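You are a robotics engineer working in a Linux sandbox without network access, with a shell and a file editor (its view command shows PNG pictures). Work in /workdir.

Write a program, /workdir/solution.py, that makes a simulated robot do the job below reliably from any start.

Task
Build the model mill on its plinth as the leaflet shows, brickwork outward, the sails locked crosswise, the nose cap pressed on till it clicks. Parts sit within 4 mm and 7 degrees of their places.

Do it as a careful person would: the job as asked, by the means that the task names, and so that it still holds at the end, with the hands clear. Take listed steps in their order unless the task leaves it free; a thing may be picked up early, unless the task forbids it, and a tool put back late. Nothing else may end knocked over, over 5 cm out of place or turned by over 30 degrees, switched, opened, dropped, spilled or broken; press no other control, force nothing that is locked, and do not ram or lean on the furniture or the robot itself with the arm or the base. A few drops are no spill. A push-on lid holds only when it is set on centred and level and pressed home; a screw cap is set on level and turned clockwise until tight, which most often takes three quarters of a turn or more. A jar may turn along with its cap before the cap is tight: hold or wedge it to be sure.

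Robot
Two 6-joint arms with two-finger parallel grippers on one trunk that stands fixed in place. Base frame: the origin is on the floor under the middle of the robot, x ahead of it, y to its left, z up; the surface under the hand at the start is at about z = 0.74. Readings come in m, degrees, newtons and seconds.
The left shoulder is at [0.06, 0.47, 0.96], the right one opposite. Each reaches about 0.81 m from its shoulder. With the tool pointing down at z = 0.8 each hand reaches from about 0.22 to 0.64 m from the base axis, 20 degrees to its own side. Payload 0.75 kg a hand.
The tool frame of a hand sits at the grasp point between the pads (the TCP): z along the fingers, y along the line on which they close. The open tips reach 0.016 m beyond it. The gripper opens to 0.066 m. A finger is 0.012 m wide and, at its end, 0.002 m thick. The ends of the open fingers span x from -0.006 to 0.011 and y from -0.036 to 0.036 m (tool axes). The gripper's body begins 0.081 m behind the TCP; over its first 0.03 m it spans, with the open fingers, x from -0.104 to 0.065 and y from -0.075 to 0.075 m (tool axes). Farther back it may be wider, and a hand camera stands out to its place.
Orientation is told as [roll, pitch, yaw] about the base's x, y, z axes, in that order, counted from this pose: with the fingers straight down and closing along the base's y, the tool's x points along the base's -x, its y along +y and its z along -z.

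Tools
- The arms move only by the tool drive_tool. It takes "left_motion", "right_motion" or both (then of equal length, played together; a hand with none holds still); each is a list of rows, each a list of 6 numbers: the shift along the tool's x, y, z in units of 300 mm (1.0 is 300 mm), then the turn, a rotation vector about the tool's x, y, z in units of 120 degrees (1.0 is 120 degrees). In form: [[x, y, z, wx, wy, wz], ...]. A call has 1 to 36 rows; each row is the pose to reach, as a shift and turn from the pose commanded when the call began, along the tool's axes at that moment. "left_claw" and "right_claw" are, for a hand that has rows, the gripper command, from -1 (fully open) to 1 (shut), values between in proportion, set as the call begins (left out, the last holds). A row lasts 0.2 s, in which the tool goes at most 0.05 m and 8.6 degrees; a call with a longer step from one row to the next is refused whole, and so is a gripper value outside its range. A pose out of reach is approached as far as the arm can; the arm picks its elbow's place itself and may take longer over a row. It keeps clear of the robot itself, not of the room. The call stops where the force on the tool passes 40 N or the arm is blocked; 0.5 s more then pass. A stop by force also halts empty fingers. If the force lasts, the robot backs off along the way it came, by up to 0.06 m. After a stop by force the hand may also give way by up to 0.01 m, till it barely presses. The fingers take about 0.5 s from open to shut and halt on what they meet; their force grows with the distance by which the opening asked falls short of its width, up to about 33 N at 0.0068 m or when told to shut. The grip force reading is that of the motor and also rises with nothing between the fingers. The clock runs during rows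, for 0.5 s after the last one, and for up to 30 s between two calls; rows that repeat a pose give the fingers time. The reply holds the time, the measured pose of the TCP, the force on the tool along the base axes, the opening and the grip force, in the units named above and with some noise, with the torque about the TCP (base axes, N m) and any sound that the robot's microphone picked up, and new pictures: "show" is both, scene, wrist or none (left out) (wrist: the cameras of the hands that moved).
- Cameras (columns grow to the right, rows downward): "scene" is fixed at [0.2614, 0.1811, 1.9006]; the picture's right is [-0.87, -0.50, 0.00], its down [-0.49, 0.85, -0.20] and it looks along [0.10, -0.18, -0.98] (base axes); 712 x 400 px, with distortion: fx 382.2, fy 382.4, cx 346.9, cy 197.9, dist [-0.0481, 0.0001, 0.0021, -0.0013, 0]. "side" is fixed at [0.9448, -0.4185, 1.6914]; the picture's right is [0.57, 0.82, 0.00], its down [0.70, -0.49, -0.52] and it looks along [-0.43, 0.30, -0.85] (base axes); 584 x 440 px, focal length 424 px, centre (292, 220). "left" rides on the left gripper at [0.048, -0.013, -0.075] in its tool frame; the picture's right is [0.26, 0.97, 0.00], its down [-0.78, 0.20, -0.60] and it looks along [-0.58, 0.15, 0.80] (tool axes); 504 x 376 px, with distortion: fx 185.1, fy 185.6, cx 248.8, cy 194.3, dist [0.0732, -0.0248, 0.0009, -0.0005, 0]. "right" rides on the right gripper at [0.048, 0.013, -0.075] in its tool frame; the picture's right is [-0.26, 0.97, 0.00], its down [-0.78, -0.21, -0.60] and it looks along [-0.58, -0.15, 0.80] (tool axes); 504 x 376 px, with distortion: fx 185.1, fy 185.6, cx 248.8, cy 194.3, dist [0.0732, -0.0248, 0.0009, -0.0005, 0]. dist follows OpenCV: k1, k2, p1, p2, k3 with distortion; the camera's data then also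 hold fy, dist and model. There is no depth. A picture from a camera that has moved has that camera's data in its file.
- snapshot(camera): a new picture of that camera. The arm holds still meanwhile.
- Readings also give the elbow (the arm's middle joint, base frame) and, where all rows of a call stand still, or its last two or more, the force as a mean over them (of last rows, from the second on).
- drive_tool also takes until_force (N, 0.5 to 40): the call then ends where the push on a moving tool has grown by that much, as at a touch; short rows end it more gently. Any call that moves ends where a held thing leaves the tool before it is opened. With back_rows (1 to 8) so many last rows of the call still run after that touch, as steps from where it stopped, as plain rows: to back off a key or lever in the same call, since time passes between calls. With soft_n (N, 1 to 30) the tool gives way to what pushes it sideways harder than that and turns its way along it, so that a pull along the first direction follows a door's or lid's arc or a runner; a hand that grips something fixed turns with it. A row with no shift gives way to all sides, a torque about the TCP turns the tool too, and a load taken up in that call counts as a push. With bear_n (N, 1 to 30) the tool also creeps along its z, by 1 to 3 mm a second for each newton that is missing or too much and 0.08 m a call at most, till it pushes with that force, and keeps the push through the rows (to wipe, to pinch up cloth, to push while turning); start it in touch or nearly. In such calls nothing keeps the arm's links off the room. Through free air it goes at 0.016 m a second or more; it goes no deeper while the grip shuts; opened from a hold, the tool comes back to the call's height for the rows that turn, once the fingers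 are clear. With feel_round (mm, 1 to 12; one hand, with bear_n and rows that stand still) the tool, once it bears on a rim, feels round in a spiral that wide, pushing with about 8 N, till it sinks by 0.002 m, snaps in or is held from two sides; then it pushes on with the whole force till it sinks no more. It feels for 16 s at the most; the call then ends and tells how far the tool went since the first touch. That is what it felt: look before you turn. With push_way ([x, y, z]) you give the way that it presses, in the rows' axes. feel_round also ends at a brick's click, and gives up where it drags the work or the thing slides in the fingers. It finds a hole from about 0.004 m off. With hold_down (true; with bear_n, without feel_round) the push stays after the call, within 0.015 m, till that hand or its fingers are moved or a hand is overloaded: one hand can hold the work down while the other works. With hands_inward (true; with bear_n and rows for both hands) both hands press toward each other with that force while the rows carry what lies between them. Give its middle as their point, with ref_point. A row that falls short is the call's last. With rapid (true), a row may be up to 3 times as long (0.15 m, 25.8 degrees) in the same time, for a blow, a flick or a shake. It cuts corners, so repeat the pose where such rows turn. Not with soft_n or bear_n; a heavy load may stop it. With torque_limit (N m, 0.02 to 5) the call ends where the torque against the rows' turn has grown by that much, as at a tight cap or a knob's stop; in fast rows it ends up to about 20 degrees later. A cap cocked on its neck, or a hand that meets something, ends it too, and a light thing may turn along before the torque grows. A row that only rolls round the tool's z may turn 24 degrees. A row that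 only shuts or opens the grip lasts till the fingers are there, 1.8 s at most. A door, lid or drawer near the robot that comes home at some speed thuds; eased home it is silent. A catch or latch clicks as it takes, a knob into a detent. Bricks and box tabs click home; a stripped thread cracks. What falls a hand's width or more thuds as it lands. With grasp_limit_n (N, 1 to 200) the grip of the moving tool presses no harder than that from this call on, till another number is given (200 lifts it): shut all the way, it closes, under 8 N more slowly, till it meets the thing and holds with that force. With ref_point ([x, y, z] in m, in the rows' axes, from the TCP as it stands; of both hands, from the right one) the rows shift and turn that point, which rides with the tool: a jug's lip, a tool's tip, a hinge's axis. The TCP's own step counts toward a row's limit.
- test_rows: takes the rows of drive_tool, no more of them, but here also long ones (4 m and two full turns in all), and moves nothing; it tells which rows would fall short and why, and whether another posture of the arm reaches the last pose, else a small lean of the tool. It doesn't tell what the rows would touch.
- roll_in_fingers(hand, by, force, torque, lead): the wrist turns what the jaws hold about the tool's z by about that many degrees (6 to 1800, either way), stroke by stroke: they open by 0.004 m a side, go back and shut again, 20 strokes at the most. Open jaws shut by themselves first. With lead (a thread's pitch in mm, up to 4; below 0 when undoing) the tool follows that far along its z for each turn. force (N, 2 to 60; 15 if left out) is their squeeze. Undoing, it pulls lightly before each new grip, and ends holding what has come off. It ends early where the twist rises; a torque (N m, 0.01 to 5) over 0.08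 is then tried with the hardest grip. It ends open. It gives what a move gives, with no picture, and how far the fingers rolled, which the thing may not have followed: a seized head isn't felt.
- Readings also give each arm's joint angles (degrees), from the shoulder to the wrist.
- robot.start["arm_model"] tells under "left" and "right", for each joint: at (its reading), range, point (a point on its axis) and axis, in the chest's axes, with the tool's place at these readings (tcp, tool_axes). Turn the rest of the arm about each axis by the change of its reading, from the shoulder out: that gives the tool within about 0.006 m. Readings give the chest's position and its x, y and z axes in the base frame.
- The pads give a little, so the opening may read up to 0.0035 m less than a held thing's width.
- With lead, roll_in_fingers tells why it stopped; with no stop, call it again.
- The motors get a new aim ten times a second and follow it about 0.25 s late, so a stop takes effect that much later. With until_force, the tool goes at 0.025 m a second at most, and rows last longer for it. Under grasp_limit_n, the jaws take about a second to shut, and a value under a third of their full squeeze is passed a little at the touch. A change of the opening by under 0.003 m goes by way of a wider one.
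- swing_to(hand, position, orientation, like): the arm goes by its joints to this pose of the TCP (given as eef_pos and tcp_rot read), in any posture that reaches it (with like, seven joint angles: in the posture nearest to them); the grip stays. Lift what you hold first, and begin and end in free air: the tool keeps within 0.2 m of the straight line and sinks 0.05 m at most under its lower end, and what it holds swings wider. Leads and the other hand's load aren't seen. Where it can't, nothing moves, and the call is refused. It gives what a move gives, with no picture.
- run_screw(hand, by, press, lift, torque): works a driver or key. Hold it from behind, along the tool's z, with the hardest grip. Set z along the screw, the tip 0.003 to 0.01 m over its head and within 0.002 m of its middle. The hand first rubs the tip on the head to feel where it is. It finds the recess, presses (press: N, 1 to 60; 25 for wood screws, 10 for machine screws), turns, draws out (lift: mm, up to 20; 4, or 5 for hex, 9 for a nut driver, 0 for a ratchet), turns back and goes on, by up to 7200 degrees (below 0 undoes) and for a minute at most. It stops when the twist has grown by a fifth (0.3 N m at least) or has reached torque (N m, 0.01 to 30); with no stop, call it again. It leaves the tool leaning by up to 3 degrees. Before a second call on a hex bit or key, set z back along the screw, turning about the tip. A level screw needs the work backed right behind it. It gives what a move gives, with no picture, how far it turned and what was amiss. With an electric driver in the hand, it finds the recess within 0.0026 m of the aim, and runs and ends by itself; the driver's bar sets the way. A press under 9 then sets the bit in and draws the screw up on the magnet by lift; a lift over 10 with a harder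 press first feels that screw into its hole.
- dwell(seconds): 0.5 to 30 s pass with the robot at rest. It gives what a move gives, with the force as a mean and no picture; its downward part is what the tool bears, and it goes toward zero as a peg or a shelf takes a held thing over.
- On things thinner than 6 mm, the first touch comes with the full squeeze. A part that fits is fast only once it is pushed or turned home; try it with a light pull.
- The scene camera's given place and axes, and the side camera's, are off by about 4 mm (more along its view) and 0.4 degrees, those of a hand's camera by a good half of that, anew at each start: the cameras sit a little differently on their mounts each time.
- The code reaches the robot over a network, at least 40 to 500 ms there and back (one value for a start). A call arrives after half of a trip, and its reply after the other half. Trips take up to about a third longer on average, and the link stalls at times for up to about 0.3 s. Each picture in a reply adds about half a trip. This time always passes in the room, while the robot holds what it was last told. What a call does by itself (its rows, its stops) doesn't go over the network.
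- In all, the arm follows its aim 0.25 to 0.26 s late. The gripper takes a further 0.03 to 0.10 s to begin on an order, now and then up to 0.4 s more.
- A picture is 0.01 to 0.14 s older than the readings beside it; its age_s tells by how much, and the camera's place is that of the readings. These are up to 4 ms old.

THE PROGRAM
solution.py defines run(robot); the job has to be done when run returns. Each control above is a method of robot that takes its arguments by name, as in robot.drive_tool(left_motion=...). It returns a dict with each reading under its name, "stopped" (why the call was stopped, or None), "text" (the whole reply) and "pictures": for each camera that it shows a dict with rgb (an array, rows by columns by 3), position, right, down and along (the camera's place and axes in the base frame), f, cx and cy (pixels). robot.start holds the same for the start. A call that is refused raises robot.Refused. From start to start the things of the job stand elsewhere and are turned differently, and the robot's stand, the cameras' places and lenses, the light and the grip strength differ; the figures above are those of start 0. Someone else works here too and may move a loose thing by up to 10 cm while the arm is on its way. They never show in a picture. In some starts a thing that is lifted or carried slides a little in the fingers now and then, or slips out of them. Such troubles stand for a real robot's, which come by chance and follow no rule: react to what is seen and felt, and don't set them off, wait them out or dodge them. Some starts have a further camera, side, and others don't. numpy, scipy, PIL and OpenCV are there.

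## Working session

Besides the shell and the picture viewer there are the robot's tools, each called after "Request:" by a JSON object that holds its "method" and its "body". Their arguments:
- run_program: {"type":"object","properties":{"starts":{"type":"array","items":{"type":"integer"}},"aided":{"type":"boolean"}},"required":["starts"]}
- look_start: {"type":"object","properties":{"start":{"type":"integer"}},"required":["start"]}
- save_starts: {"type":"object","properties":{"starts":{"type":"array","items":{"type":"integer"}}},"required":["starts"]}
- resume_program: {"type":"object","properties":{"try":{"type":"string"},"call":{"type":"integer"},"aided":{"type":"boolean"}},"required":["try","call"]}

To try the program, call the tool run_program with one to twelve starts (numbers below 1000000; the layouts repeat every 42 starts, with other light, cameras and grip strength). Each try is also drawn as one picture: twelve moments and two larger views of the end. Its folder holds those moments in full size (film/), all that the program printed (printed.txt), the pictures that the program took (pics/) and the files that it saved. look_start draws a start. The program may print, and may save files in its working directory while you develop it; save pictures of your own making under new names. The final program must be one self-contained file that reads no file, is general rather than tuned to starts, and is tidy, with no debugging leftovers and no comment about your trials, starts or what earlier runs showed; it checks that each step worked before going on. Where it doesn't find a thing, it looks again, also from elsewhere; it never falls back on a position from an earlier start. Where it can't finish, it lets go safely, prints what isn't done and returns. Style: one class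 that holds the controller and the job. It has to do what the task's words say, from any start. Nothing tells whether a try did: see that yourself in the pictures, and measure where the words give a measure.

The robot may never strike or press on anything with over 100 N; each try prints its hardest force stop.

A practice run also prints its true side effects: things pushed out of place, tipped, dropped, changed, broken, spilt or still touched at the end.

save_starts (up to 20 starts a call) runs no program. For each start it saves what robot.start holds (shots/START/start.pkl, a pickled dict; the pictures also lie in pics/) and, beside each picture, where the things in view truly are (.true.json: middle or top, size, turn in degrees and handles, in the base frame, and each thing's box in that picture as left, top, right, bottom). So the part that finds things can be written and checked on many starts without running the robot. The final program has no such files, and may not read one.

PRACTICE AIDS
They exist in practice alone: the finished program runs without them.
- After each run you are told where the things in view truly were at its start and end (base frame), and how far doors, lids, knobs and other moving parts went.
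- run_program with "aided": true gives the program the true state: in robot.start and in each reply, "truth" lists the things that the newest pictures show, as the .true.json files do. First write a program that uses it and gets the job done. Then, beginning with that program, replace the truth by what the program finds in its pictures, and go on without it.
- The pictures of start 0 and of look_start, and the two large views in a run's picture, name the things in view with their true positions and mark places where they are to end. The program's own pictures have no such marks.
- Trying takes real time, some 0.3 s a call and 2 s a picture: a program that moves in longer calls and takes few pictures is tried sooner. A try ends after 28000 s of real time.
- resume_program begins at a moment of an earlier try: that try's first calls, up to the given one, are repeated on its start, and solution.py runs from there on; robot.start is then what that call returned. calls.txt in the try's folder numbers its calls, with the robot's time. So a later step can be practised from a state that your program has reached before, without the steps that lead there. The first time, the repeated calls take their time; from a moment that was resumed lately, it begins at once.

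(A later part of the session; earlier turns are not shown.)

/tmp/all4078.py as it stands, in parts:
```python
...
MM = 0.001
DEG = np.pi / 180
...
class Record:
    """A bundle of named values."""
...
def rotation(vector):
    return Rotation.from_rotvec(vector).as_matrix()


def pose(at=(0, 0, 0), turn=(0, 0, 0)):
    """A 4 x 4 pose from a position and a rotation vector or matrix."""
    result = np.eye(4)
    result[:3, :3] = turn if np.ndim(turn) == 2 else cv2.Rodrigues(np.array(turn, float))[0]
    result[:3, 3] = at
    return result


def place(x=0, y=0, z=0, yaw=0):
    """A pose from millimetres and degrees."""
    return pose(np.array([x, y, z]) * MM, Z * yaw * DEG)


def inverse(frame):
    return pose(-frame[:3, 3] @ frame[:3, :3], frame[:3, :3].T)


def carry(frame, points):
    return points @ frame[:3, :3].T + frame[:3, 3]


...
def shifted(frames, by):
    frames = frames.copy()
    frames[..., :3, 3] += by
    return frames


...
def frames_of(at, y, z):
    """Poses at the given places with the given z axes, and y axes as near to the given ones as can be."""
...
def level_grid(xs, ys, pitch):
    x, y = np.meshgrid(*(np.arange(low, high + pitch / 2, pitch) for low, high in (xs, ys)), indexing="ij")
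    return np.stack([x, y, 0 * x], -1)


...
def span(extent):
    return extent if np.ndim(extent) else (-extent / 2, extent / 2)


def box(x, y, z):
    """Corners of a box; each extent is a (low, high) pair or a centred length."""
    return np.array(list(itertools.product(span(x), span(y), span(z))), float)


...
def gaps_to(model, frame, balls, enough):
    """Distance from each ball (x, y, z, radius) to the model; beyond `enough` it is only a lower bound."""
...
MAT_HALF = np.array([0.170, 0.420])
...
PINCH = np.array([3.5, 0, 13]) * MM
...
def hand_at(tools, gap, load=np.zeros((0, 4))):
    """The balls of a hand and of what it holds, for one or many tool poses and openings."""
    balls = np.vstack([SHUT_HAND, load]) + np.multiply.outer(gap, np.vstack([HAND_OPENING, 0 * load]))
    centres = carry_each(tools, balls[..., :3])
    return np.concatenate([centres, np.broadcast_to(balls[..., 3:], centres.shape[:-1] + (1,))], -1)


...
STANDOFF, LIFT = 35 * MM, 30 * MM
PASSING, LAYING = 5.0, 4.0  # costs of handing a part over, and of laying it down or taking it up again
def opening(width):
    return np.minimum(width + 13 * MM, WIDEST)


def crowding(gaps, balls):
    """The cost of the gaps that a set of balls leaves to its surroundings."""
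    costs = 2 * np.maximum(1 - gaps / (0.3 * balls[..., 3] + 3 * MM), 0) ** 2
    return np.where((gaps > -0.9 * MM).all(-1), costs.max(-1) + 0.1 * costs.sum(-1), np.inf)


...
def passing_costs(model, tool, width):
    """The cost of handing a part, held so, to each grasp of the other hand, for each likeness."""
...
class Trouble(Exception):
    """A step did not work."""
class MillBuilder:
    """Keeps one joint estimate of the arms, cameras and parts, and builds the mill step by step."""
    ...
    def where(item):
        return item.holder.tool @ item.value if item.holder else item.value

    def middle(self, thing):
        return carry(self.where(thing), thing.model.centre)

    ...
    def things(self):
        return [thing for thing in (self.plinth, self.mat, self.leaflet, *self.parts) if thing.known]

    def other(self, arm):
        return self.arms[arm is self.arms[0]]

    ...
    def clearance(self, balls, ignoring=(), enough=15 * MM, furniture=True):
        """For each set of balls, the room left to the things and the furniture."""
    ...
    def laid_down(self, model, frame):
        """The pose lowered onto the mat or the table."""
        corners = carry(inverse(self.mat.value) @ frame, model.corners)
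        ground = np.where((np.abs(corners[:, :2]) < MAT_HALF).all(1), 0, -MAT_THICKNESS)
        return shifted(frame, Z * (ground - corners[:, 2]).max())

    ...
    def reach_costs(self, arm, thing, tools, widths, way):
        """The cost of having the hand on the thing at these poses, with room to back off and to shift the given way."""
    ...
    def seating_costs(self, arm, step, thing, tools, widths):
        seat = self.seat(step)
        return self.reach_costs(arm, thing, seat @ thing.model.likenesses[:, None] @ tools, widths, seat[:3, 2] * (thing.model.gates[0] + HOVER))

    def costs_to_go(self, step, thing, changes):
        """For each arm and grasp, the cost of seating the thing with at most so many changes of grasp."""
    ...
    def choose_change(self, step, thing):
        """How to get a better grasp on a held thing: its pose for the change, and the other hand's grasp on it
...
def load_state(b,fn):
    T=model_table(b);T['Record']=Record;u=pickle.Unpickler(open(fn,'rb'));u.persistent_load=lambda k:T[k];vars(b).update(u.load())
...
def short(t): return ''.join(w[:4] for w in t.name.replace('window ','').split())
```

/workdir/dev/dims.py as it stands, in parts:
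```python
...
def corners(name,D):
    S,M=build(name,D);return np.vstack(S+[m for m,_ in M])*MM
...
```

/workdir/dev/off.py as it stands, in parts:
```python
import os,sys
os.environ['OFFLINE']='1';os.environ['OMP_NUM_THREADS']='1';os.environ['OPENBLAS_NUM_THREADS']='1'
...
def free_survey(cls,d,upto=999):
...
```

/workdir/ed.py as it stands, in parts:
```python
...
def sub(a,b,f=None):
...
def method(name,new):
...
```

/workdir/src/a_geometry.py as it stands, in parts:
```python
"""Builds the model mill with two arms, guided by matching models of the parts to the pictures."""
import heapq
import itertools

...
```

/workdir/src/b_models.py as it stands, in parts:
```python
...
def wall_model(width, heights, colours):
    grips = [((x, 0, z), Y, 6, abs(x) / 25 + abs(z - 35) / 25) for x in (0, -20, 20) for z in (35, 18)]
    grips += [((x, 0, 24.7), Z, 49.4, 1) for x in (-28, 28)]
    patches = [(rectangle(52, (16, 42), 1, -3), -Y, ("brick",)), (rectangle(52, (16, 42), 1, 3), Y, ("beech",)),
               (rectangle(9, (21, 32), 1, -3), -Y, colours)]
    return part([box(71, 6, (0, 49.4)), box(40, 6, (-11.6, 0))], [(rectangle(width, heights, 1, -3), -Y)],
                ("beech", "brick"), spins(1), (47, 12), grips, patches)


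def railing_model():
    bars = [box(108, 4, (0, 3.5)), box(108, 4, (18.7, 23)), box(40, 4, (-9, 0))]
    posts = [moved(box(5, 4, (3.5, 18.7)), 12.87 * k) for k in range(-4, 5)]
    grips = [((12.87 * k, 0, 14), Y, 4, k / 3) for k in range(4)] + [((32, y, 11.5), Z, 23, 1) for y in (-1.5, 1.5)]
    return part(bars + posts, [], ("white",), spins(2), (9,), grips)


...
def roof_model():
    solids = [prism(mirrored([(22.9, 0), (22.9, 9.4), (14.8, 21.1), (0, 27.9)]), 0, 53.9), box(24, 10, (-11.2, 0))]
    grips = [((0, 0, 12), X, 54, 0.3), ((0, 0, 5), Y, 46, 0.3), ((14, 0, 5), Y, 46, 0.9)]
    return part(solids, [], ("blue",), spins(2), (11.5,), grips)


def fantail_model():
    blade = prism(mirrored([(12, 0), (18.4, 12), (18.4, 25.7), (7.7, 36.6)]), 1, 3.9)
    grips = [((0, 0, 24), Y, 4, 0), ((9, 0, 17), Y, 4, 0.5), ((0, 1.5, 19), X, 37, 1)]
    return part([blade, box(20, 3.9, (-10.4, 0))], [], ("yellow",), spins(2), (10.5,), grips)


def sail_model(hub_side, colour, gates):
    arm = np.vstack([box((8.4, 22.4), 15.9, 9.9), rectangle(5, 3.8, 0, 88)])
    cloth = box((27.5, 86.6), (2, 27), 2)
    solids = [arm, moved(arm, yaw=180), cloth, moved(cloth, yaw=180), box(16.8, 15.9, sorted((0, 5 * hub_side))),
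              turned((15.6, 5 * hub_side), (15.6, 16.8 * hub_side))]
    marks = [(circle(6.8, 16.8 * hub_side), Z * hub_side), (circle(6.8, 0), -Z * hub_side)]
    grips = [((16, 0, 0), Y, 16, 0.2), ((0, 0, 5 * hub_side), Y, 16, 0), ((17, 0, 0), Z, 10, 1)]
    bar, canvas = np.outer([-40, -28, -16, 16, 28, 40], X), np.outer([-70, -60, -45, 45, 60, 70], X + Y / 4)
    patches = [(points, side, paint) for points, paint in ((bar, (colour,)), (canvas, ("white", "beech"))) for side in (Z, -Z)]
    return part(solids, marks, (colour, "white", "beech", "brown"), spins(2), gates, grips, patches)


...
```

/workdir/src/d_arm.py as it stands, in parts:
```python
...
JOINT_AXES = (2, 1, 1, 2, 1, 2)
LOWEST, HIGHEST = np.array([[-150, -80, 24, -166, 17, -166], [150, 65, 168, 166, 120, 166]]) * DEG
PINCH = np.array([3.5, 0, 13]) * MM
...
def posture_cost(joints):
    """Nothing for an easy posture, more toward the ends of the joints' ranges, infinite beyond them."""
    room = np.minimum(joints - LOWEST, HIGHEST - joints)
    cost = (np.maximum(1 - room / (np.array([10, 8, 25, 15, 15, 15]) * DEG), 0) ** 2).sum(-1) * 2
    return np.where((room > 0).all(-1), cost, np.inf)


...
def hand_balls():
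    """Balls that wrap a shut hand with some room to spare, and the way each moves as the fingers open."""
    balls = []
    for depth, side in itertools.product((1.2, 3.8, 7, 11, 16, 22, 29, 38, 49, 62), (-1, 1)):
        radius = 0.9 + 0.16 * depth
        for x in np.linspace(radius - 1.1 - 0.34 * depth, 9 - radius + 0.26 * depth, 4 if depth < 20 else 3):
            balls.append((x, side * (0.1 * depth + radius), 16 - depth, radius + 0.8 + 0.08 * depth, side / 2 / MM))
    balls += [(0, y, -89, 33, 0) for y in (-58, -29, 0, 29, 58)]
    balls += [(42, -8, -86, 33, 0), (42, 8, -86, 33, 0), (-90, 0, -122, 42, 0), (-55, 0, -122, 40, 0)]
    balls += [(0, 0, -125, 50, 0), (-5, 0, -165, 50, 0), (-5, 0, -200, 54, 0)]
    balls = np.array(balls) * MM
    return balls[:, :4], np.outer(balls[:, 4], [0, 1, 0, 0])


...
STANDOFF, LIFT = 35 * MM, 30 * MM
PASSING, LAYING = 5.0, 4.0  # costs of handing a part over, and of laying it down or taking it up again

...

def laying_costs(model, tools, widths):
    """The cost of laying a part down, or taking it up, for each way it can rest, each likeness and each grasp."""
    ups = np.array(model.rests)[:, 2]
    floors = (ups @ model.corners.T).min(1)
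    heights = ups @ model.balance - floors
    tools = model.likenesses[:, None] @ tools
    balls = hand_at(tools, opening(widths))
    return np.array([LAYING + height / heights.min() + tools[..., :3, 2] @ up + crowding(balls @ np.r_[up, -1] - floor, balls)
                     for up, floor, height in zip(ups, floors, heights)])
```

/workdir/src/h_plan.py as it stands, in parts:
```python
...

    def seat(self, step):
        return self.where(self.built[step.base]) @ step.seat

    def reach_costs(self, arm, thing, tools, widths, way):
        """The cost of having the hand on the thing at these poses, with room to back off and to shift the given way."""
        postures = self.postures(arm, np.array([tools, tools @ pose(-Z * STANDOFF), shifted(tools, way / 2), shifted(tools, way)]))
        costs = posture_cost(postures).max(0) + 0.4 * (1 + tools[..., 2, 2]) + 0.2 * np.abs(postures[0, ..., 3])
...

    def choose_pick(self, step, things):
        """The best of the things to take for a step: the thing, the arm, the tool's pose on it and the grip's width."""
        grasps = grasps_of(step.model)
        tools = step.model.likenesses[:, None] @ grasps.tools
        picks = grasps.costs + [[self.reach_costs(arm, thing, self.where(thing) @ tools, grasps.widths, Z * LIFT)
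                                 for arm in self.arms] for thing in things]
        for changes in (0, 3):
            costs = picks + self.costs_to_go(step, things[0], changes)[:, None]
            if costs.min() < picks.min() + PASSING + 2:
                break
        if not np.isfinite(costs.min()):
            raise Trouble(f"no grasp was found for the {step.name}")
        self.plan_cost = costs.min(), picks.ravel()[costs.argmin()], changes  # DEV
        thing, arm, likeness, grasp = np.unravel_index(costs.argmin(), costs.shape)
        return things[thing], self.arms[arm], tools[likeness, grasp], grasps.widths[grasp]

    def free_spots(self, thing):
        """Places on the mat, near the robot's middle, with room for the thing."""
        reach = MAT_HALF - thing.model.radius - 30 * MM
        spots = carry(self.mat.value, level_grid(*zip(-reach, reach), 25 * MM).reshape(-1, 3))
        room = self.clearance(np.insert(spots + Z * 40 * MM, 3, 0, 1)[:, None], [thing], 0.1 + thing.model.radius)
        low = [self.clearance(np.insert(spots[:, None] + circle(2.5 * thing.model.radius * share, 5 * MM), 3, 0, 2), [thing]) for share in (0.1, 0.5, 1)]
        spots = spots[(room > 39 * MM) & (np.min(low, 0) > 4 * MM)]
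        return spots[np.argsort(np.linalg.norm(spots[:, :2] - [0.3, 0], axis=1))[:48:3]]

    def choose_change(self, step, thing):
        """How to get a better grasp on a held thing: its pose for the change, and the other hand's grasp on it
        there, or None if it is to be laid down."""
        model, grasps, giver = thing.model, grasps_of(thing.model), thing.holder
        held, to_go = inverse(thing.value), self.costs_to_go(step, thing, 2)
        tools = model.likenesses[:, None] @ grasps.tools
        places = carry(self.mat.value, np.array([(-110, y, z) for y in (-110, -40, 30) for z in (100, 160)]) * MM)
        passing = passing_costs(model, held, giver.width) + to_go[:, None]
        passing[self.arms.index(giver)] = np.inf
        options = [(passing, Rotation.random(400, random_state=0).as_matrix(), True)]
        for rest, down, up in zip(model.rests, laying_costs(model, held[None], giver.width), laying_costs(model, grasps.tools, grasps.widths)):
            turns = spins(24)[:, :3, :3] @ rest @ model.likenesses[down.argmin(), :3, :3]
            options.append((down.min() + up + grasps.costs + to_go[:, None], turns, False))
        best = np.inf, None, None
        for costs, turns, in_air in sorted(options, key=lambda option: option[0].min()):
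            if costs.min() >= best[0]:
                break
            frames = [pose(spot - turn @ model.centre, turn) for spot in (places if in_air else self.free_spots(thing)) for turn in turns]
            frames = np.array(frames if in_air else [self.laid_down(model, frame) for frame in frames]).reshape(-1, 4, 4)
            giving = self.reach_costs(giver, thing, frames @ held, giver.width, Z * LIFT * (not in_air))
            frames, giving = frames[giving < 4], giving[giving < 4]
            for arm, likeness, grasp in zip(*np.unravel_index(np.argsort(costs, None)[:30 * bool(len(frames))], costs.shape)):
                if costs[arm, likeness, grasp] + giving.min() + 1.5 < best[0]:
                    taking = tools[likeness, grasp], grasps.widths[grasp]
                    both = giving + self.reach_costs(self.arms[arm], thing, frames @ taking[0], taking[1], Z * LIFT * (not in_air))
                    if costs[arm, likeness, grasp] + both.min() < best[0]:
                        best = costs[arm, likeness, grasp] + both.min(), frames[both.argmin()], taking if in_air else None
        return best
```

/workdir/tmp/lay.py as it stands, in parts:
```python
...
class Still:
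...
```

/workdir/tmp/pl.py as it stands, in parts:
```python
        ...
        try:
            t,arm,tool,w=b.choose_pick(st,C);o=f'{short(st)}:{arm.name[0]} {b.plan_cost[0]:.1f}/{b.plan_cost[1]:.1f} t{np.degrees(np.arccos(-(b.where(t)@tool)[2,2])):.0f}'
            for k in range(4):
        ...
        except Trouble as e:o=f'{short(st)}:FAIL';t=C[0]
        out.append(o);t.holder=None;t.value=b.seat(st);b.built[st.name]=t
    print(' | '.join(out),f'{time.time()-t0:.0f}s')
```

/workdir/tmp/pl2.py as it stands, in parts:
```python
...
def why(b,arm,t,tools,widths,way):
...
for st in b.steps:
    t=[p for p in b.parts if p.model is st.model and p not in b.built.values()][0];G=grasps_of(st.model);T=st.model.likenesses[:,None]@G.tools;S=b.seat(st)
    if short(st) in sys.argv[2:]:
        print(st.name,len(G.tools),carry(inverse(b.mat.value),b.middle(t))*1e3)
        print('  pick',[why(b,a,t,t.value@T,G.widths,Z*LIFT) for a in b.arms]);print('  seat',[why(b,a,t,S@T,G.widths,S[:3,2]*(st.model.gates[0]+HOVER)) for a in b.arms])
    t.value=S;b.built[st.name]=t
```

```bash
cd /workdir; python3 - <<'E'
from ed import *
sub("[[-150, -80, 24, -166, 17, -166], [150, 65, 168, 166, 120, 166]]","[[-150, -80, 22, -166, 17, -166], [150, 70.3, 168, 166, 120, 166]]")
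sub("np.array([10, 8, 25, 15, 15, 15]) * DEG), 0) ** 2).sum(-1) * 2","np.array([10, 7, 20, 12, 12, 12]) * DEG), 0) ** 2).sum(-1) * 3")
sub("balls += [(0, y, -89, 33, 0) for y in (-58, -29, 0, 29, 58)]","balls += [(0, y, -89, 33, 0) for y in (-42, -14, 14, 42)] + [(*corner, 21, 0) for corner in box(22, 124, (-97, -80))]")
sub("grips = [((x, 0, z), Y, 6, abs(x) / 25 + abs(z - 35) / 25) for x in (0, -20, 20) for z in (35, 18)]","grips = [((x, 0, z), Y, 6, abs(x) / 25 + abs(z - 35) / 25) for x in (0, -21, 21) for z in (41, 20)]")
sub("grips = [((12.87 * k, 0, 14), Y, 4, k / 3) for k in range(4)]","grips = [((12.87 * k, 0, 17), Y, 4, k / 3) for k in range(4)]")
sub("PASSING, LAYING =","SKEWS = np.array([0, -9, 9, -18, 18, -27, 27, -36, 36]) * DEG  # a part that is hard to reach is taken at a slant\nPASSING, LAYING =")
method('grasps_of','''
def skewed(tools, widths, skew):
    """Grasps with the line of closing slanted, and so much deeper that both fingers still reach."""
    tools = tools @ pose(PINCH, X * skew) @ pose(-PINCH)
    return shifted(tools, tools[..., :3, 2] * np.expand_dims(widths, -1) * abs(np.sin(skew)) / 2)


def straddles(model, tools, widths):
    balls = np.hstack([hand_at(tools @ place(z=-back), widths) for back in (-1, 15)])
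    return gaps_to(model, np.eye(4), balls.reshape(-1, 4), 5 * MM).reshape(len(tools), -1).min(1)


def grasps_of(model):
    """The ways to hold a part: the tool's poses in the part's axes, with their widths and costs."""
    if model.grasps is None:
        found = []
        for (point, line, width, cost), side in itertools.product(model.grips, (1, -1)):
            ways = rotation(np.outer(np.arange(0, 360, 15) * DEG, line)) @ (X if line[2] else Z)
            found += [(tool @ pose(-PINCH), width * MM, cost) for tool in frames_of(np.array(point) * MM, line * side, ways)]
        tools, widths, costs = map(np.array, zip(*found))
        fine = np.minimum(straddles(model, tools, widths), straddles(model, tools, opening(widths))) > -1.3 * MM
        tools, widths, costs = tools[fine], widths[fine], costs[fine]
        slants = [np.where(straddles(model, skewed(tools, widths, skew), opening(widths)) > MM, (skew / (12 * DEG)) ** 2, np.inf)
                  for skew in SKEWS]
        model.grasps = Record(tools=tools, widths=widths, costs=costs, slants=np.array(slants), passing=None)
    return model.grasps
''')
method('choose_pick','''
    def choose_pick(self, step, things):
        """The best of the things to take for a step: the thing, the arm, and the grasp (tool's pose, width, slant)."""
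        grasps = grasps_of(step.model)
        tools = step.model.likenesses[:, None] @ grasps.tools
        picks = np.array([[[self.reach_costs(arm, thing, self.where(thing) @ skewed(tools, grasps.widths, skew), grasps.widths, Z * LIFT)
                            for arm in self.arms] for thing in things] + slants for skew, slants in zip(SKEWS, grasps.slants)])
        skews, picks = SKEWS[picks.argmin(0)], picks.min(0) + grasps.costs
        for changes in (0, 3):
            costs = picks + self.costs_to_go(step, things[0], changes)[:, None]
            if costs.min() < picks.min() + PASSING + 2:
                break
        if not np.isfinite(costs.min()):
            raise Trouble(f"no grasp was found for the {step.name}")
        self.plan_cost = costs.min(), picks.ravel()[costs.argmin()], changes  # DEV
        thing, arm, likeness, grasp = best = np.unravel_index(costs.argmin(), costs.shape)
        return things[thing], self.arms[arm], (tools[likeness, grasp], grasps.widths[grasp], skews[best])
''')
E
sed -i 's/t,arm,tool,w=b.choose_pick/t,arm,(tool,w,sk)=b.choose_pick/g; s/\[2,2\])):.0f}'"'"'$/[2,2])):.0f}'"'"'+(f" SK{sk\/DEG:.0f}w{w*1e3:.0f}" if sk else "")/' tmp/pl.py; sed -i 's/out.append(o);/out+=[o]*("FAIL" in o or bool(b.plan_cost[0]>3));/' tmp/pl.py
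python3 tmp/pl.py 0 2 3 7 > tmp/o1 2>&1 & python3 tmp/pl.py 10 12 31 36 > tmp/o2 2>&1; wait; cat tmp/o1 tmp/o2
```

```text
START 0 [ 0.53 -0.    0.75]
backwall:l 10.4/1.1 t15 PASS9.7 s2.1 a60 w6 | righwall:l 5.7/3.1 t60 SK-9w6 s1.5 a60 w6 | doorwall:l 3.5/3.1 t30 SK18w6 s0.2 a30 w6 | deck:l 8.6/0.0 t0 PASS12.8 PASS6.2 s0.3 a45 w24 | backrail:r 6.1/2.6 t60 SK9w4 s2.5 a60 w4 | leftrail:r 4.5/2.6 t60 s1.2 a60 w4 | widestor:l 3.2/1.6 t30 s0.1 a30 w54 | medistor:r 3.2/1.7 t30 s0.1 a30 w48 | narrstor:l 3.4/1.8 t44 s0.1 a45 w42 | head:r 3.8/2.8 t45 SK-9w40 s0.4 a45 w40 | fant:FAIL | roof:FAIL | darksail:r 8.5/7.6 t15 SK27w16 s0.7 a15 w16 | lighsail:r 6.8/3.7 t16 s2.8 a15 w16 | nosecap:FAIL 33s
START 2 [0.54 0.01 0.75]
backwall:l 9.4/1.1 t30 PASS8.7 s1.1 a45 w6 | righwall:l 5.4/3.1 t60 SK-9w6 s1.2 a60 w6 | doorwall:l 3.4/2.9 t45 SK-9w6 s0.3 a45 w6 | door:l 3.5/1.8 t46 SK-9w32 s1.7 a45 w32 | deck:l 8.6/0.0 t15 PASS13.0 PASS6.3 s0.3 a45 w24 | backrail:r 4.8/1.8 t60 s2.3 a60 w4 | leftrail:r 3.1/1.0 t60 s1.8 a60 w4 | widestor:l 3.1/1.6 t30 s0.1 a30 w54 | medistor:r 3.2/1.6 t17 s0.1 a30 w48 | narrstor:l 3.3/1.7 t44 s0.1 a45 w42 | head:r 4.0/3.3 t45 SK-9w40 s0.7 a45 w40 | fant:FAIL | darksail:r 13.1/12.3 t30 SK-36w16 s0.6 a30 w16 25s
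START 3 [0.47 0.03 0.75]
leftrail:r 6.4/1.1 t30 PASS5.7 s0.3 a45 w4 | widestor:l 3.1/1.5 t19 s0.1 a30 w54 | narrstor:l 3.2/1.5 t12 s0.1 a15 w42 | head:r 6.1/3.6 t45 SK9w40 s2.0 a45 w40 | fant:r 12.8/4.5 t60 SK18w4 PASS9.0 s0.3 a45 w4 31s
START 7 [0.52 0.   0.75]
backwall:l 8.7/1.1 t30 PASS8.0 s0.4 a45 w6 | righwall:l 6.1/3.6 t60 SK-9w6 s1.4 a60 w6 | doorwall:l 3.5/3.1 t30 SK-18w6 s0.1 a30 w6 | deck:l 3.2/0.1 t30 s3.1 a30 w24 | backrail:r 4.4/2.0 t45 s1.3 a45 w4 | leftrail:r 4.9/2.0 t60 s2.5 a60 w4 | widestor:l 3.2/1.6 t30 s0.1 a30 w54 | medistor:r 3.2/1.6 t30 s0.1 a30 w48 | narrstor:l 3.5/1.8 t45 s0.1 a45 w42 | head:r 4.7/3.9 t45 SK-9w40 s0.8 a45 w40 | fant:FAIL | roof:l 4.2/1.6 t45 s1.6 a45 w46 | ring:l 4.4/2.9 t6 s1.5 a0 w16 | darksail:r 3.6/2.8 t30 SK-18w16 s0.6 a30 w16 | lighsail:r 4.5/1.9 t15 s2.3 a15 w16 25s
START 10 [ 0.53 -0.    0.75]
backwall:l 9.1/1.1 t30 PASS8.3 s0.8 a45 w6 | righwall:l 9.6/1.1 t15 PASS9.0 s1.3 a60 w6 | doorwall:l 3.2/2.8 t29 SK-18w6 s0.2 a30 w6 | leftwall:l 3.3/1.5 t30 s0.7 a30 w6 | door:l 4.4/3.3 t18 SK-9w32 s1.0 a30 w32 | deck:l 8.6/0.0 t0 LAY8.8l LAY8.8l LAY8.8l LAY8.8l sinf a0 w24 | backrail:r 4.8/2.3 t60 s1.8 a60 w4 | leftrail:r 3.3/1.1 t60 s1.9 a60 w4 | widestor:l 3.2/1.7 t30 s0.1 a30 w54 | medistor:r 3.2/1.6 t30 s0.1 a30 w48 | narrstor:l 4.1/2.1 t60 s0.4 a60 w42 | head:r 4.5/3.8 t45 SK-9w40 s0.7 a45 w40 | fant:FAIL | roof:FAIL 36s
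START 12 [0.52 0.01 0.75]
backwall:l 11.1/1.1 t15 PASS10.5 s2.9 a60 w6 | righwall:l 6.1/2.9 t60 SK-9w6 s2.1 a60 w6 | doorwall:l 3.4/3.0 t30 SK-18w6 s0.1 a30 w6 | deck:l 8.8/0.2 t30 LAY9.3l LAY8.8l LAY8.8l LAY8.8l sinf a0 w24 | backrail:r 7.6/2.7 t60 SK9w4 s3.8 a60 w4 | leftrail:r 6.6/3.2 t60 s2.7 a60 w4 | widestor:l 3.2/1.7 t30 s0.1 a30 w54 | medistor:r 3.2/1.6 t31 s0.1 a30 w48 | narrstor:l 3.4/1.8 t44 s0.1 a45 w42 | head:r 4.1/2.8 t45 SK-9w40 s0.7 a45 w40 | fant:FAIL | roof:r 3.7/1.3 t46 s1.5 a45 w46 | darksail:FAIL 32s
START 31 [0.48 0.01 0.75]
widestor:l 3.2/1.6 t30 s0.1 a30 w54 | medistor:r 3.2/1.7 t30 s0.1 a30 w48 | narrstor:l 3.2/1.7 t30 s0.1 a30 w42 | roof:l 3.7/2.5 t46 SK-9w46 s0.3 a45 w46 28s
START 36 [0.47 0.04 0.75]
leftrail:r 6.3/1.2 t45 PASS5.5 s0.1 a30 w4 | head:r 6.7/4.1 t45 SK9w40 s2.1 a45 w40 | fant:r 12.6/4.4 t60 SK18w4 PASS8.9 s0.2 a45 w4 | roof:FAIL | lighsail:r 5.9/3.3 t15 s2.5 a15 w16 33s
```

```bash
cd /workdir; python3 - <<'E'
from ed import *
sub('''        slants = [np.where(straddles(model, skewed(tools, widths, skew), opening(widths)) > MM, (skew / (12 * DEG)) ** 2, np.inf)
                  for skew in SKEWS]
        model.grasps = Record(tools=tools, widths=widths, costs=costs, slants=np.array(slants), passing=None)''','''        rooms = np.array([straddles(model, skewed(tools, widths, skew), opening(widths)) for skew in SKEWS])
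        slants = np.where(rooms > np.minimum(rooms[0] - 0.3 * MM, MM), (SKEWS[:, None] / (12 * DEG)) ** 2, np.inf)
        model.grasps = Record(tools=tools, widths=widths, costs=costs, slants=slants, passing=None)''')
s=open('tmp/pl2.py').read()
s=s.replace("why(b,a,t,t.value@T,G.widths,Z*LIFT)","why(b,a,t,np.concatenate([(t.value@skewed(T,G.widths,k))[:,np.isfinite(f)] for k,f in zip(SKEWS,G.slants)],1),np.concatenate([G.widths[np.isfinite(f)] for f in G.slants]),Z*LIFT)")
s=s.replace("        print('  pick'","        print({int(w*1e3):np.isfinite(G.slants[:,G.widths==w]).sum(1).tolist() for w in set(G.widths)})\n        print('  pick'")
open('tmp/pl2.py','w').write(s)
E
python3 tmp/pl2.py 0  fant roof  nosecap; python3 tmp/pl2.py 36 roof;python3 tmp/pl2.py 12 fant darksail
```

```text
[527.96  -3.42 751.03] [array([ 60.92, 470.81, 959.59]), array([  55.21, -466.39,  960.07])]
fantail 144 [134.9  -40.21  24.8 ]
{4: [96, 86, 86, 20, 20, 6, 6, 0, 0], 37: [48, 48, 48, 48, 48, 48, 48, 42, 42]}
  pick ['l wr0.609 ik0/0 ok0 cinf', 'r wr0.558 ik17/10 ok0 cinf best gap -24.6 st0 ball73 right railing tilt55']
  seat ['l wr0.566 ik36/32 ok2 c4.5', 'r wr0.560 ik40/34 ok2 c4.6']
roof 144 [135.92  65.22  21.22]
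{54: [48, 48, 48, 16, 16, 12, 12, 4, 4], 46: [96, 90, 90, 66, 66, 50, 50, 44, 44]}
  pick ['l wr0.560 ik17/12 ok0 cinf best gap -6.5 st0 ball3 mat tilt53', 'r wr0.633 ik0/0 ok0 cinf']
  seat ['l wr0.536 ik68/62 ok15 c0.4', 'r wr0.529 ik72/66 ok19 c0.4']
nose cap 48 [155.85 -86.04   9.4 ]
{18: [48, 48, 48, 48, 48, 48, 48, 48, 48]}
  pick ['l wr0.649 ik0/0 ok0 cinf', 'r wr0.548 ik64/54 ok0 cinf best gap -6.2 st0 ball3 mat tilt51']
  seat ['l wr0.406 ik246/238 ok176 c0.1', 'r wr0.400 ik250/246 ok186 c0.1']
[471.08  42.44 751.23] [array([ 56.14, 464.18, 961.41]), array([  64.09, -476.3 ,  962.57])]
roof 144 [138.21  15.53  18.46]
{54: [48, 48, 48, 16, 16, 12, 12, 4, 4], 46: [96, 90, 90, 66, 66, 50, 50, 44, 44]}
  pick ['l wr0.496 ik86/86 ok0 cinf best gap -26.7 st0 ball71 back railing tilt38', 'r wr0.583 ik0/0 ok0 cinf']
  seat ['l wr0.466 ik102/97 ok30 c0.1', 'r wr0.518 ik60/58 ok13 c0.4']
[522.1    8.9  751.22] [array([ 51.81, 483.59, 959.29]), array([  49.29, -459.57,  962.43])]
fantail 144 [135.21 -40.08  24.67]
{4: [96, 86, 86, 20, 20, 6, 6, 0, 0], 37: [48, 48, 48, 48, 48, 48, 48, 42, 42]}
  pick ['l wr0.612 ik0/0 ok0 cinf', 'r wr0.562 ik9/4 ok0 cinf best gap -33.9 st3 ball83 deck tilt62']
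  seat ['l wr0.569 ik35/29 ok0 cinf best gap -3.6 st0 ball42 head tilt90', 'r wr0.564 ik38/30 ok0 cinf best gap -1.3 st0 ball82 head tilt60']
dark sail 76 [ 179.   -342.92    0.18]
{16: [52, 44, 48, 35, 39, 28, 27, 9, 9], 10: [24, 12, 11, 7, 7, 4, 4, 6, 6]}
  pick ['l wr0.843 ik0/0 ok0 cinf', 'r wr0.480 ik81/80 ok0 cinf best gap -3.6 st0 ball8 mat tilt22']
  seat ['l wr0.465 ik57/57 ok47 c0.6', 'r wr0.459 ik39/33 ok29 c0.5']
```

```bash
cd /workdir; python3 - <<'E'
from ed import *
sub("SKEWS = np.array([0, -9, 9, -18, 18, -27, 27, -36, 36]) * DEG  # a part that is hard to reach is taken at a slant\n",
"""# A part that is hard to get at is taken askew or by the very tips: the slant, and how much less deep.
MAKESHIFTS = np.array([(slant * DEG, less * MM) for less in (0, 2) for slant in (0, -9, 9, -18, 18, -27, 27, -36, 36)])
LET_FALL = 4 * MM  # a part that is laid down may be let go this far up, if the fingertips are in the way
""")
method('skewed','''
def makeshift(tools, widths, slant, less):
    """Grasps with the line of closing slanted, and so much deeper that both fingers still reach."""
    tools = tools @ pose(PINCH, X * slant) @ pose(-PINCH - Z * less)
    return shifted(tools, tools[..., :3, 2] * np.expand_dims(widths, -1) * abs(np.sin(slant)) / 2)
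''')
sub('''        rooms = np.array([straddles(model, skewed(tools, widths, skew), opening(widths)) for skew in SKEWS])
        slants = np.where(rooms > np.minimum(rooms[0] - 0.3 * MM, MM), (SKEWS[:, None] / (12 * DEG)) ** 2, np.inf)
        model.grasps = Record(tools=tools, widths=widths, costs=costs, slants=slants, passing=None)''',
'''        rooms = np.array([straddles(model, makeshift(tools, widths, *how), opening(widths)) for how in MAKESHIFTS])
        extras = np.sum((MAKESHIFTS / (12 * DEG, 1.2 * MM)) ** 2, 1, keepdims=True)
        extras = np.where(rooms > np.minimum(rooms[0] - 0.3 * MM, MM), extras, np.inf)
        model.grasps = Record(tools=tools, widths=widths, costs=costs, extras=extras, passing=None)''')
sub("balls += [(42, -8, -86, 33, 0), (42, 8, -86, 33, 0),","balls += [(43, -10, -88, 30, 0), (43, 10, -88, 30, 0),")
sub("grips = [((0, 0, 12), X, 54, 0.3), ((0, 0, 5), Y, 46, 0.3), ((14, 0, 5), Y, 46, 0.9)]","grips = [((0, 0, 14), X, 54, 0.3), ((0, 12, 15), X, 54, 0.9), ((0, 0, 5), Y, 46, 0.3), ((16, 0, 5), Y, 46, 0.9)]")
sub("grips = [((0, 0, 24), Y, 4, 0), ((9, 0, 17), Y, 4, 0.5), ((0, 1.5, 19), X, 37, 1)]","grips = [((0, 0, 24), Y, 4, 0), ((4, 0, 30), Y, 4, 0.4), ((10, 0, 17), Y, 4, 0.5), ((0, 0, 20), X, 37, 1)]")
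sub("[((32, y, 11.5), Z, 23, 1) for y in (-1.5, 1.5)]","[((32, 0, 11.5), Z, 23, 1)]")
sub("((17, 0, 0), Z, 10, 1)]","((17, 0, 0), Z, 10, 1), ((38, 10.2, 0), Y, 34, 2)]")
method('laying_costs','''
def laying_costs(model, tools, widths, fall=0.0):
    """The cost of laying a part down, or taking it up, for each way it can rest, each likeness and each grasp."""
    ups = np.array(model.rests)[:, 2]
    floors = (ups @ model.corners.T).min(1)
    heights = ups @ model.balance - floors
    tools = model.likenesses[:, None] @ tools
    balls = hand_at(tools, opening(widths))
    gaps = [balls @ np.r_[up, -1] - floor + 2 * MM + fall for up, floor in zip(ups, floors)]
    return np.array([LAYING + height / heights.min() + tools[..., :3, 2] @ up + crowding(gap, balls)
                     for up, gap, height in zip(ups, gaps, heights)])
''')
method('costs_to_go','''
    def costs_to_go(self, step, thing, changes, parking=False):
        """For each arm and grasp, the cost of seating the thing with at most so many changes of grasp."""
        model, grasps = thing.model, grasps_of(thing.model)
        costs = np.array([self.seating_costs(arm, step, thing, grasps.tools, grasps.widths).min(0) for arm in self.arms])
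        costs += grasps.costs
        if changes and grasps.passing is None:
            grasps.passing = np.array([passing_costs(model, *grasp).min(0) for grasp in zip(grasps.tools, grasps.widths)])
            grasps.down, grasps.up = (laying_costs(model, grasps.tools, grasps.widths, fall).min(1) for fall in (LET_FALL, 0))
        for _ in range(changes):
            by_laying = (grasps.down + (grasps.up + costs.min(0)).min(1, keepdims=True)).min(0)
            costs = np.minimum(np.minimum(costs, by_laying), (grasps.passing + costs[::-1, None]).min(2))
        return np.array([by_laying] * 2) if parking else costs

    def pick_costs(self, thing):
        """For each makeshift, arm, likeness and grasp, the cost of taking the thing up from where it is."""
        grasps = grasps_of(thing.model)
        tools = self.where(thing) @ thing.model.likenesses[:, None] @ grasps.tools
        return np.array([[self.reach_costs(arm, thing, makeshift(tools, grasps.widths, *how), grasps.widths, Z * LIFT) + extras
                          for arm in self.arms] for how, extras in zip(MAKESHIFTS, grasps.extras)]) + grasps.costs
''')
method('choose_pick','''
    def choose_pick(self, step, things, parking=False):
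        """The best of the things to take for a step: the thing, the arm, and the grasp (tool's pose, width, slant)."""
        grasps, picks = grasps_of(step.model), np.array([self.pick_costs(thing) for thing in things])
        for changes in (0, 3)[parking:]:
            costs = picks + self.costs_to_go(step, things[0], changes, parking)[:, None]
            if costs.min() < picks.min() + PASSING + 2:
                break
        if not np.isfinite(costs.min()):
            raise Trouble(f"no grasp was found for the {step.name}")
        self.plan_cost = costs.min(), picks.ravel()[costs.argmin()], changes  # DEV
        thing, how, arm, likeness, grasp = np.unravel_index(costs.argmin(), costs.shape)
        tool = makeshift(step.model.likenesses[likeness] @ grasps.tools[grasp], grasps.widths[grasp], *MAKESHIFTS[how])
        return things[thing], self.arms[arm], (tool, grasps.widths[grasp], MAKESHIFTS[how, 0])

    @contextlib.contextmanager
    def with_mill_before(self, step, without=()):
        """Plans as if the mill stood as it will when the step's turn comes, and the given things were gone."""
        room, gone = self.room, [thing for thing in without if thing.known]
        self.room = room + [(earlier.model, self.seat(earlier)) for earlier in self.steps[:self.steps.index(step)]]
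        for thing in gone:
            thing.known = False
        try:
            yield
        finally:
            self.room = room
            for thing in gone:
                thing.known = True

    def gets_hemmed_in(self, step, thing):
        """Whether the growing mill will make it hard to take the thing from where it lies."""
        earlier = self.parts[:self.steps.index(step)]
        with self.with_mill_before(step, earlier):
            later = self.pick_costs(thing).min()
        with self.with_mill_before(self.steps[0], earlier):
            return later > 6 and later > self.pick_costs(thing).min() + 4
''')
method('seat','''
    def seat(self, step):
        if step.base in self.built:
            return self.where(self.built[step.base]) @ step.seat
        return self.seat(next(base for base in self.steps if base.name == step.base)) @ step.seat
''')
sub("import heapq\n","import contextlib\n")
method('free_spots','''
    def free_spots(self, thing):
        """Places on the mat with room for the thing, the nearer ones first."""
        reach = MAT_HALF - thing.model.radius - 15 * MM
        spots = carry(self.mat.value, level_grid(*zip(-reach, reach), 15 * MM).reshape(-1, 3))
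        patch = level_grid(*[span(2 * thing.model.radius + 20 * MM)] * 2, 8 * MM).reshape(-1, 3) + Z * 6 * MM
        patch = patch[np.linalg.norm(patch, axis=1) < thing.model.radius + 12 * MM]
        spots = spots[self.clearance(np.insert(spots[:, None] + patch, 3, 0, 2), [thing]) > 5 * MM]
        chosen = []
        for spot in spots[np.argsort(np.linalg.norm(spots[:, :2] - [0.3, 0], axis=1))]:
            if all(np.linalg.norm(spot - other) > 50 * MM for other in chosen):
                chosen.append(spot)
        return chosen[:20]
''')
sub("def choose_change(self, step, thing):","def choose_change(self, step, thing, parking=False):")
sub("options = [(passing, Rotation.random(400, random_state=0).as_matrix(), True)]","options = [] if parking else [(passing, Rotation.random(400, random_state=0).as_matrix(), True)]")
sub("laying_costs(model, held[None], giver.width),","laying_costs(model, held[None], giver.width, LET_FALL),")
sub('''            giving = self.reach_costs(giver''','''            if len(frames) and not in_air:
                lowest = (hand_at(inverse(self.mat.value) @ frames[0] @ held, opening(giver.width)) @ [0, 0, 1, -1]).min()
                frames = shifted(frames, Z * np.clip(MM - lowest, 0, LET_FALL + 2 * MM))
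            giving = self.reach_costs(giver''')
sub("frames[giving < 4], giving[giving < 4]","frames[giving < 6], giving[giving < 6]")
E
cat > tmp/pl.py <<'E'
import sys;sys.path.insert(0,'/workdir/dev');sys.path.insert(0,'/workdir/tmp')
import off
from off import *
from lay import Still
for s in sys.argv[1:]:
    b=MillBuilder(Still(0));load_state(b,f'tmp/{s}.pkl');t0=time.time();out=[]
    park=[(st,t) for st,t in list(zip(b.steps,b.parts))[10:] if t.known and b.gets_hemmed_in(st,t)]
    for st in b.steps:
        for ps,t in list(park):
            try:_,arm,(tool,w,sk)=b.choose_pick(ps,[t],True)
            except Trouble:
                if st is b.steps[0]:out.append('wait '+short(t))
                continue
            old=t.value;t.holder=arm;t.value=inverse(tool);arm.width=w
            with b.with_mill_before(ps):c2,fr,tk=b.choose_change(ps,t,True)
            t.holder=None;t.value=old if fr is None else b.laid_down(t.model,fr);park.remove((ps,t))
            out.append(f'PARK {short(t)} {arm.name[0]} {b.plan_cost[1]:.1f} SK{sk/DEG:.0f}w{w*1e3:.0f} {c2:.1f} {(carry(inverse(b.mat.value),b.middle(t))*1e3).round()}')
        C=[p for p in b.parts if p.model is st.model and p not in b.built.values() and p.known]
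        if not C:continue
        try:
            t,arm,(tool,w,sk)=b.choose_pick(st,C);o=f'{short(st)}:{arm.name[0]} {b.plan_cost[0]:.1f}/{b.plan_cost[1]:.1f}'+(f" SK{sk/DEG:.0f}w{w*1e3:.0f}" if sk else "");pc=b.plan_cost[0]
            if w<.03 or 'fan' not in t.name:tool=tool@pose(PINCH-Z*w*abs(np.sin(sk))/2,-X*sk)@pose(-PINCH)
            for k in range(4):
                t.holder=arm;t.value=inverse(tool);arm.width=w
                c=b.seating_costs(arm,st,t,tool[None],w).min()
                if c<7:break
                c2,fr,tk=b.choose_change(st,t)
                if c<=c2:break
                if tk:tool,w=tk;arm=b.other(arm);o+=f' PASS{c2:.1f}'
                else:
                    t.holder=None;t.value=fr;t,arm,(tool,w,sk)=b.choose_pick(st,[t]);o+=f' LAY{c2:.1f}{arm.name[0]}'
            o+=f' s{c:.1f}'
        except Trouble as e:o=f'{short(st)}:FAIL';t=C[0];pc=99
        out+=[o]*bool(pc>5.5 or c>5);t.holder=None;t.value=b.seat(st);b.built[st.name]=t
    print(s,b.mat.value[:2,3],' | '.join(out),f'{time.time()-t0:.0f}s',flush=True)
E
python3 tmp/pl.py sv{0,2,3,7} > tmp/o1 2>&1 & python3 tmp/pl.py sv{10,12,31,36} > tmp/o2 2>&1; wait; cat tmp/o1 tmp/o2
```

```text
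sv0 [ 0.528  -0.0034] PARK fant r 7.3 SK27w4 30.6 [-129.  -64.   18.] | PARK roof l 5.2 SK9w54 15.5 [121. 261.  20.] | wait nosecap | backwall:l 10.1/1.1 PASS9.4 s1.8 | righwall:l 5.8/3.1 SK-9w6 s1.6 | door:l 12.4/1.5 SK-9w28 LAY11.5l s1.0 | backrail:r 6.1/2.6 SK9w4 s2.5 | darksail:r 8.5/7.6 SK27w16 s0.7 | lighsail:r 6.3/3.5 s0.7 | nosecap:FAIL 88s
sv2 [0.5357 0.0058] PARK fant r 6.2 SK27w4 28.9 [-129.  -64.   18.] | backwall:l 9.1/1.1 PASS8.5 s0.9 | darksail:r 13.1/12.3 SK-36w16 s0.6 62s
sv3 [0.4656 0.0328] leftrail:r 6.4/1.1 PASS5.7 s0.3 | fant:r 12.0/4.2 SK18w4 PASS8.4 s0.3 82s
sv7 [0.5219 0.0033] PARK fant r 6.7 SK27w4 28.9 [-129.  -64.   18.] | backwall:l 8.7/1.1 PASS8.0 s0.4 | righwall:l 6.2/3.6 SK-9w6 s1.5 | door:l 9.6/0.1 LAY9.7l s1.0 62s
sv10 [ 0.5288 -0.0008] PARK fant r 6.1 SK27w4 29.5 [   6. -304.   18.] | PARK roof l 8.6 SK0w54 16.8 [ -89. -114.   20.] | backwall:l 9.0/1.1 PASS8.3 s0.7 | righwall:l 9.2/1.1 PASS8.5 s0.9 88s
sv12 [0.5221 0.0089] PARK fant r 8.1 SK27w4 31.5 [  81. -334.   18.] | backwall:l 10.8/1.1 PASS10.1 s2.6 | righwall:l 5.9/2.9 SK-9w6 s2.0 | door:l 10.8/0.6 LAY10.4l s1.0 | backrail:r 7.6/2.7 SK9w4 s3.8 | leftrail:r 6.6/3.2 s2.7 | darksail:FAIL 73s
sv31 [0.4771 0.008 ]  75s
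sv36 [0.4711 0.0424] door:l 14.1/3.1 LAY13.5l s1.0 | leftrail:r 6.3/1.2 PASS5.5 s0.1 | fant:r 11.7/3.9 SK18w4 PASS8.4 s0.2 | roof:FAIL | lighsail:r 5.9/3.3 s2.5 76s
```

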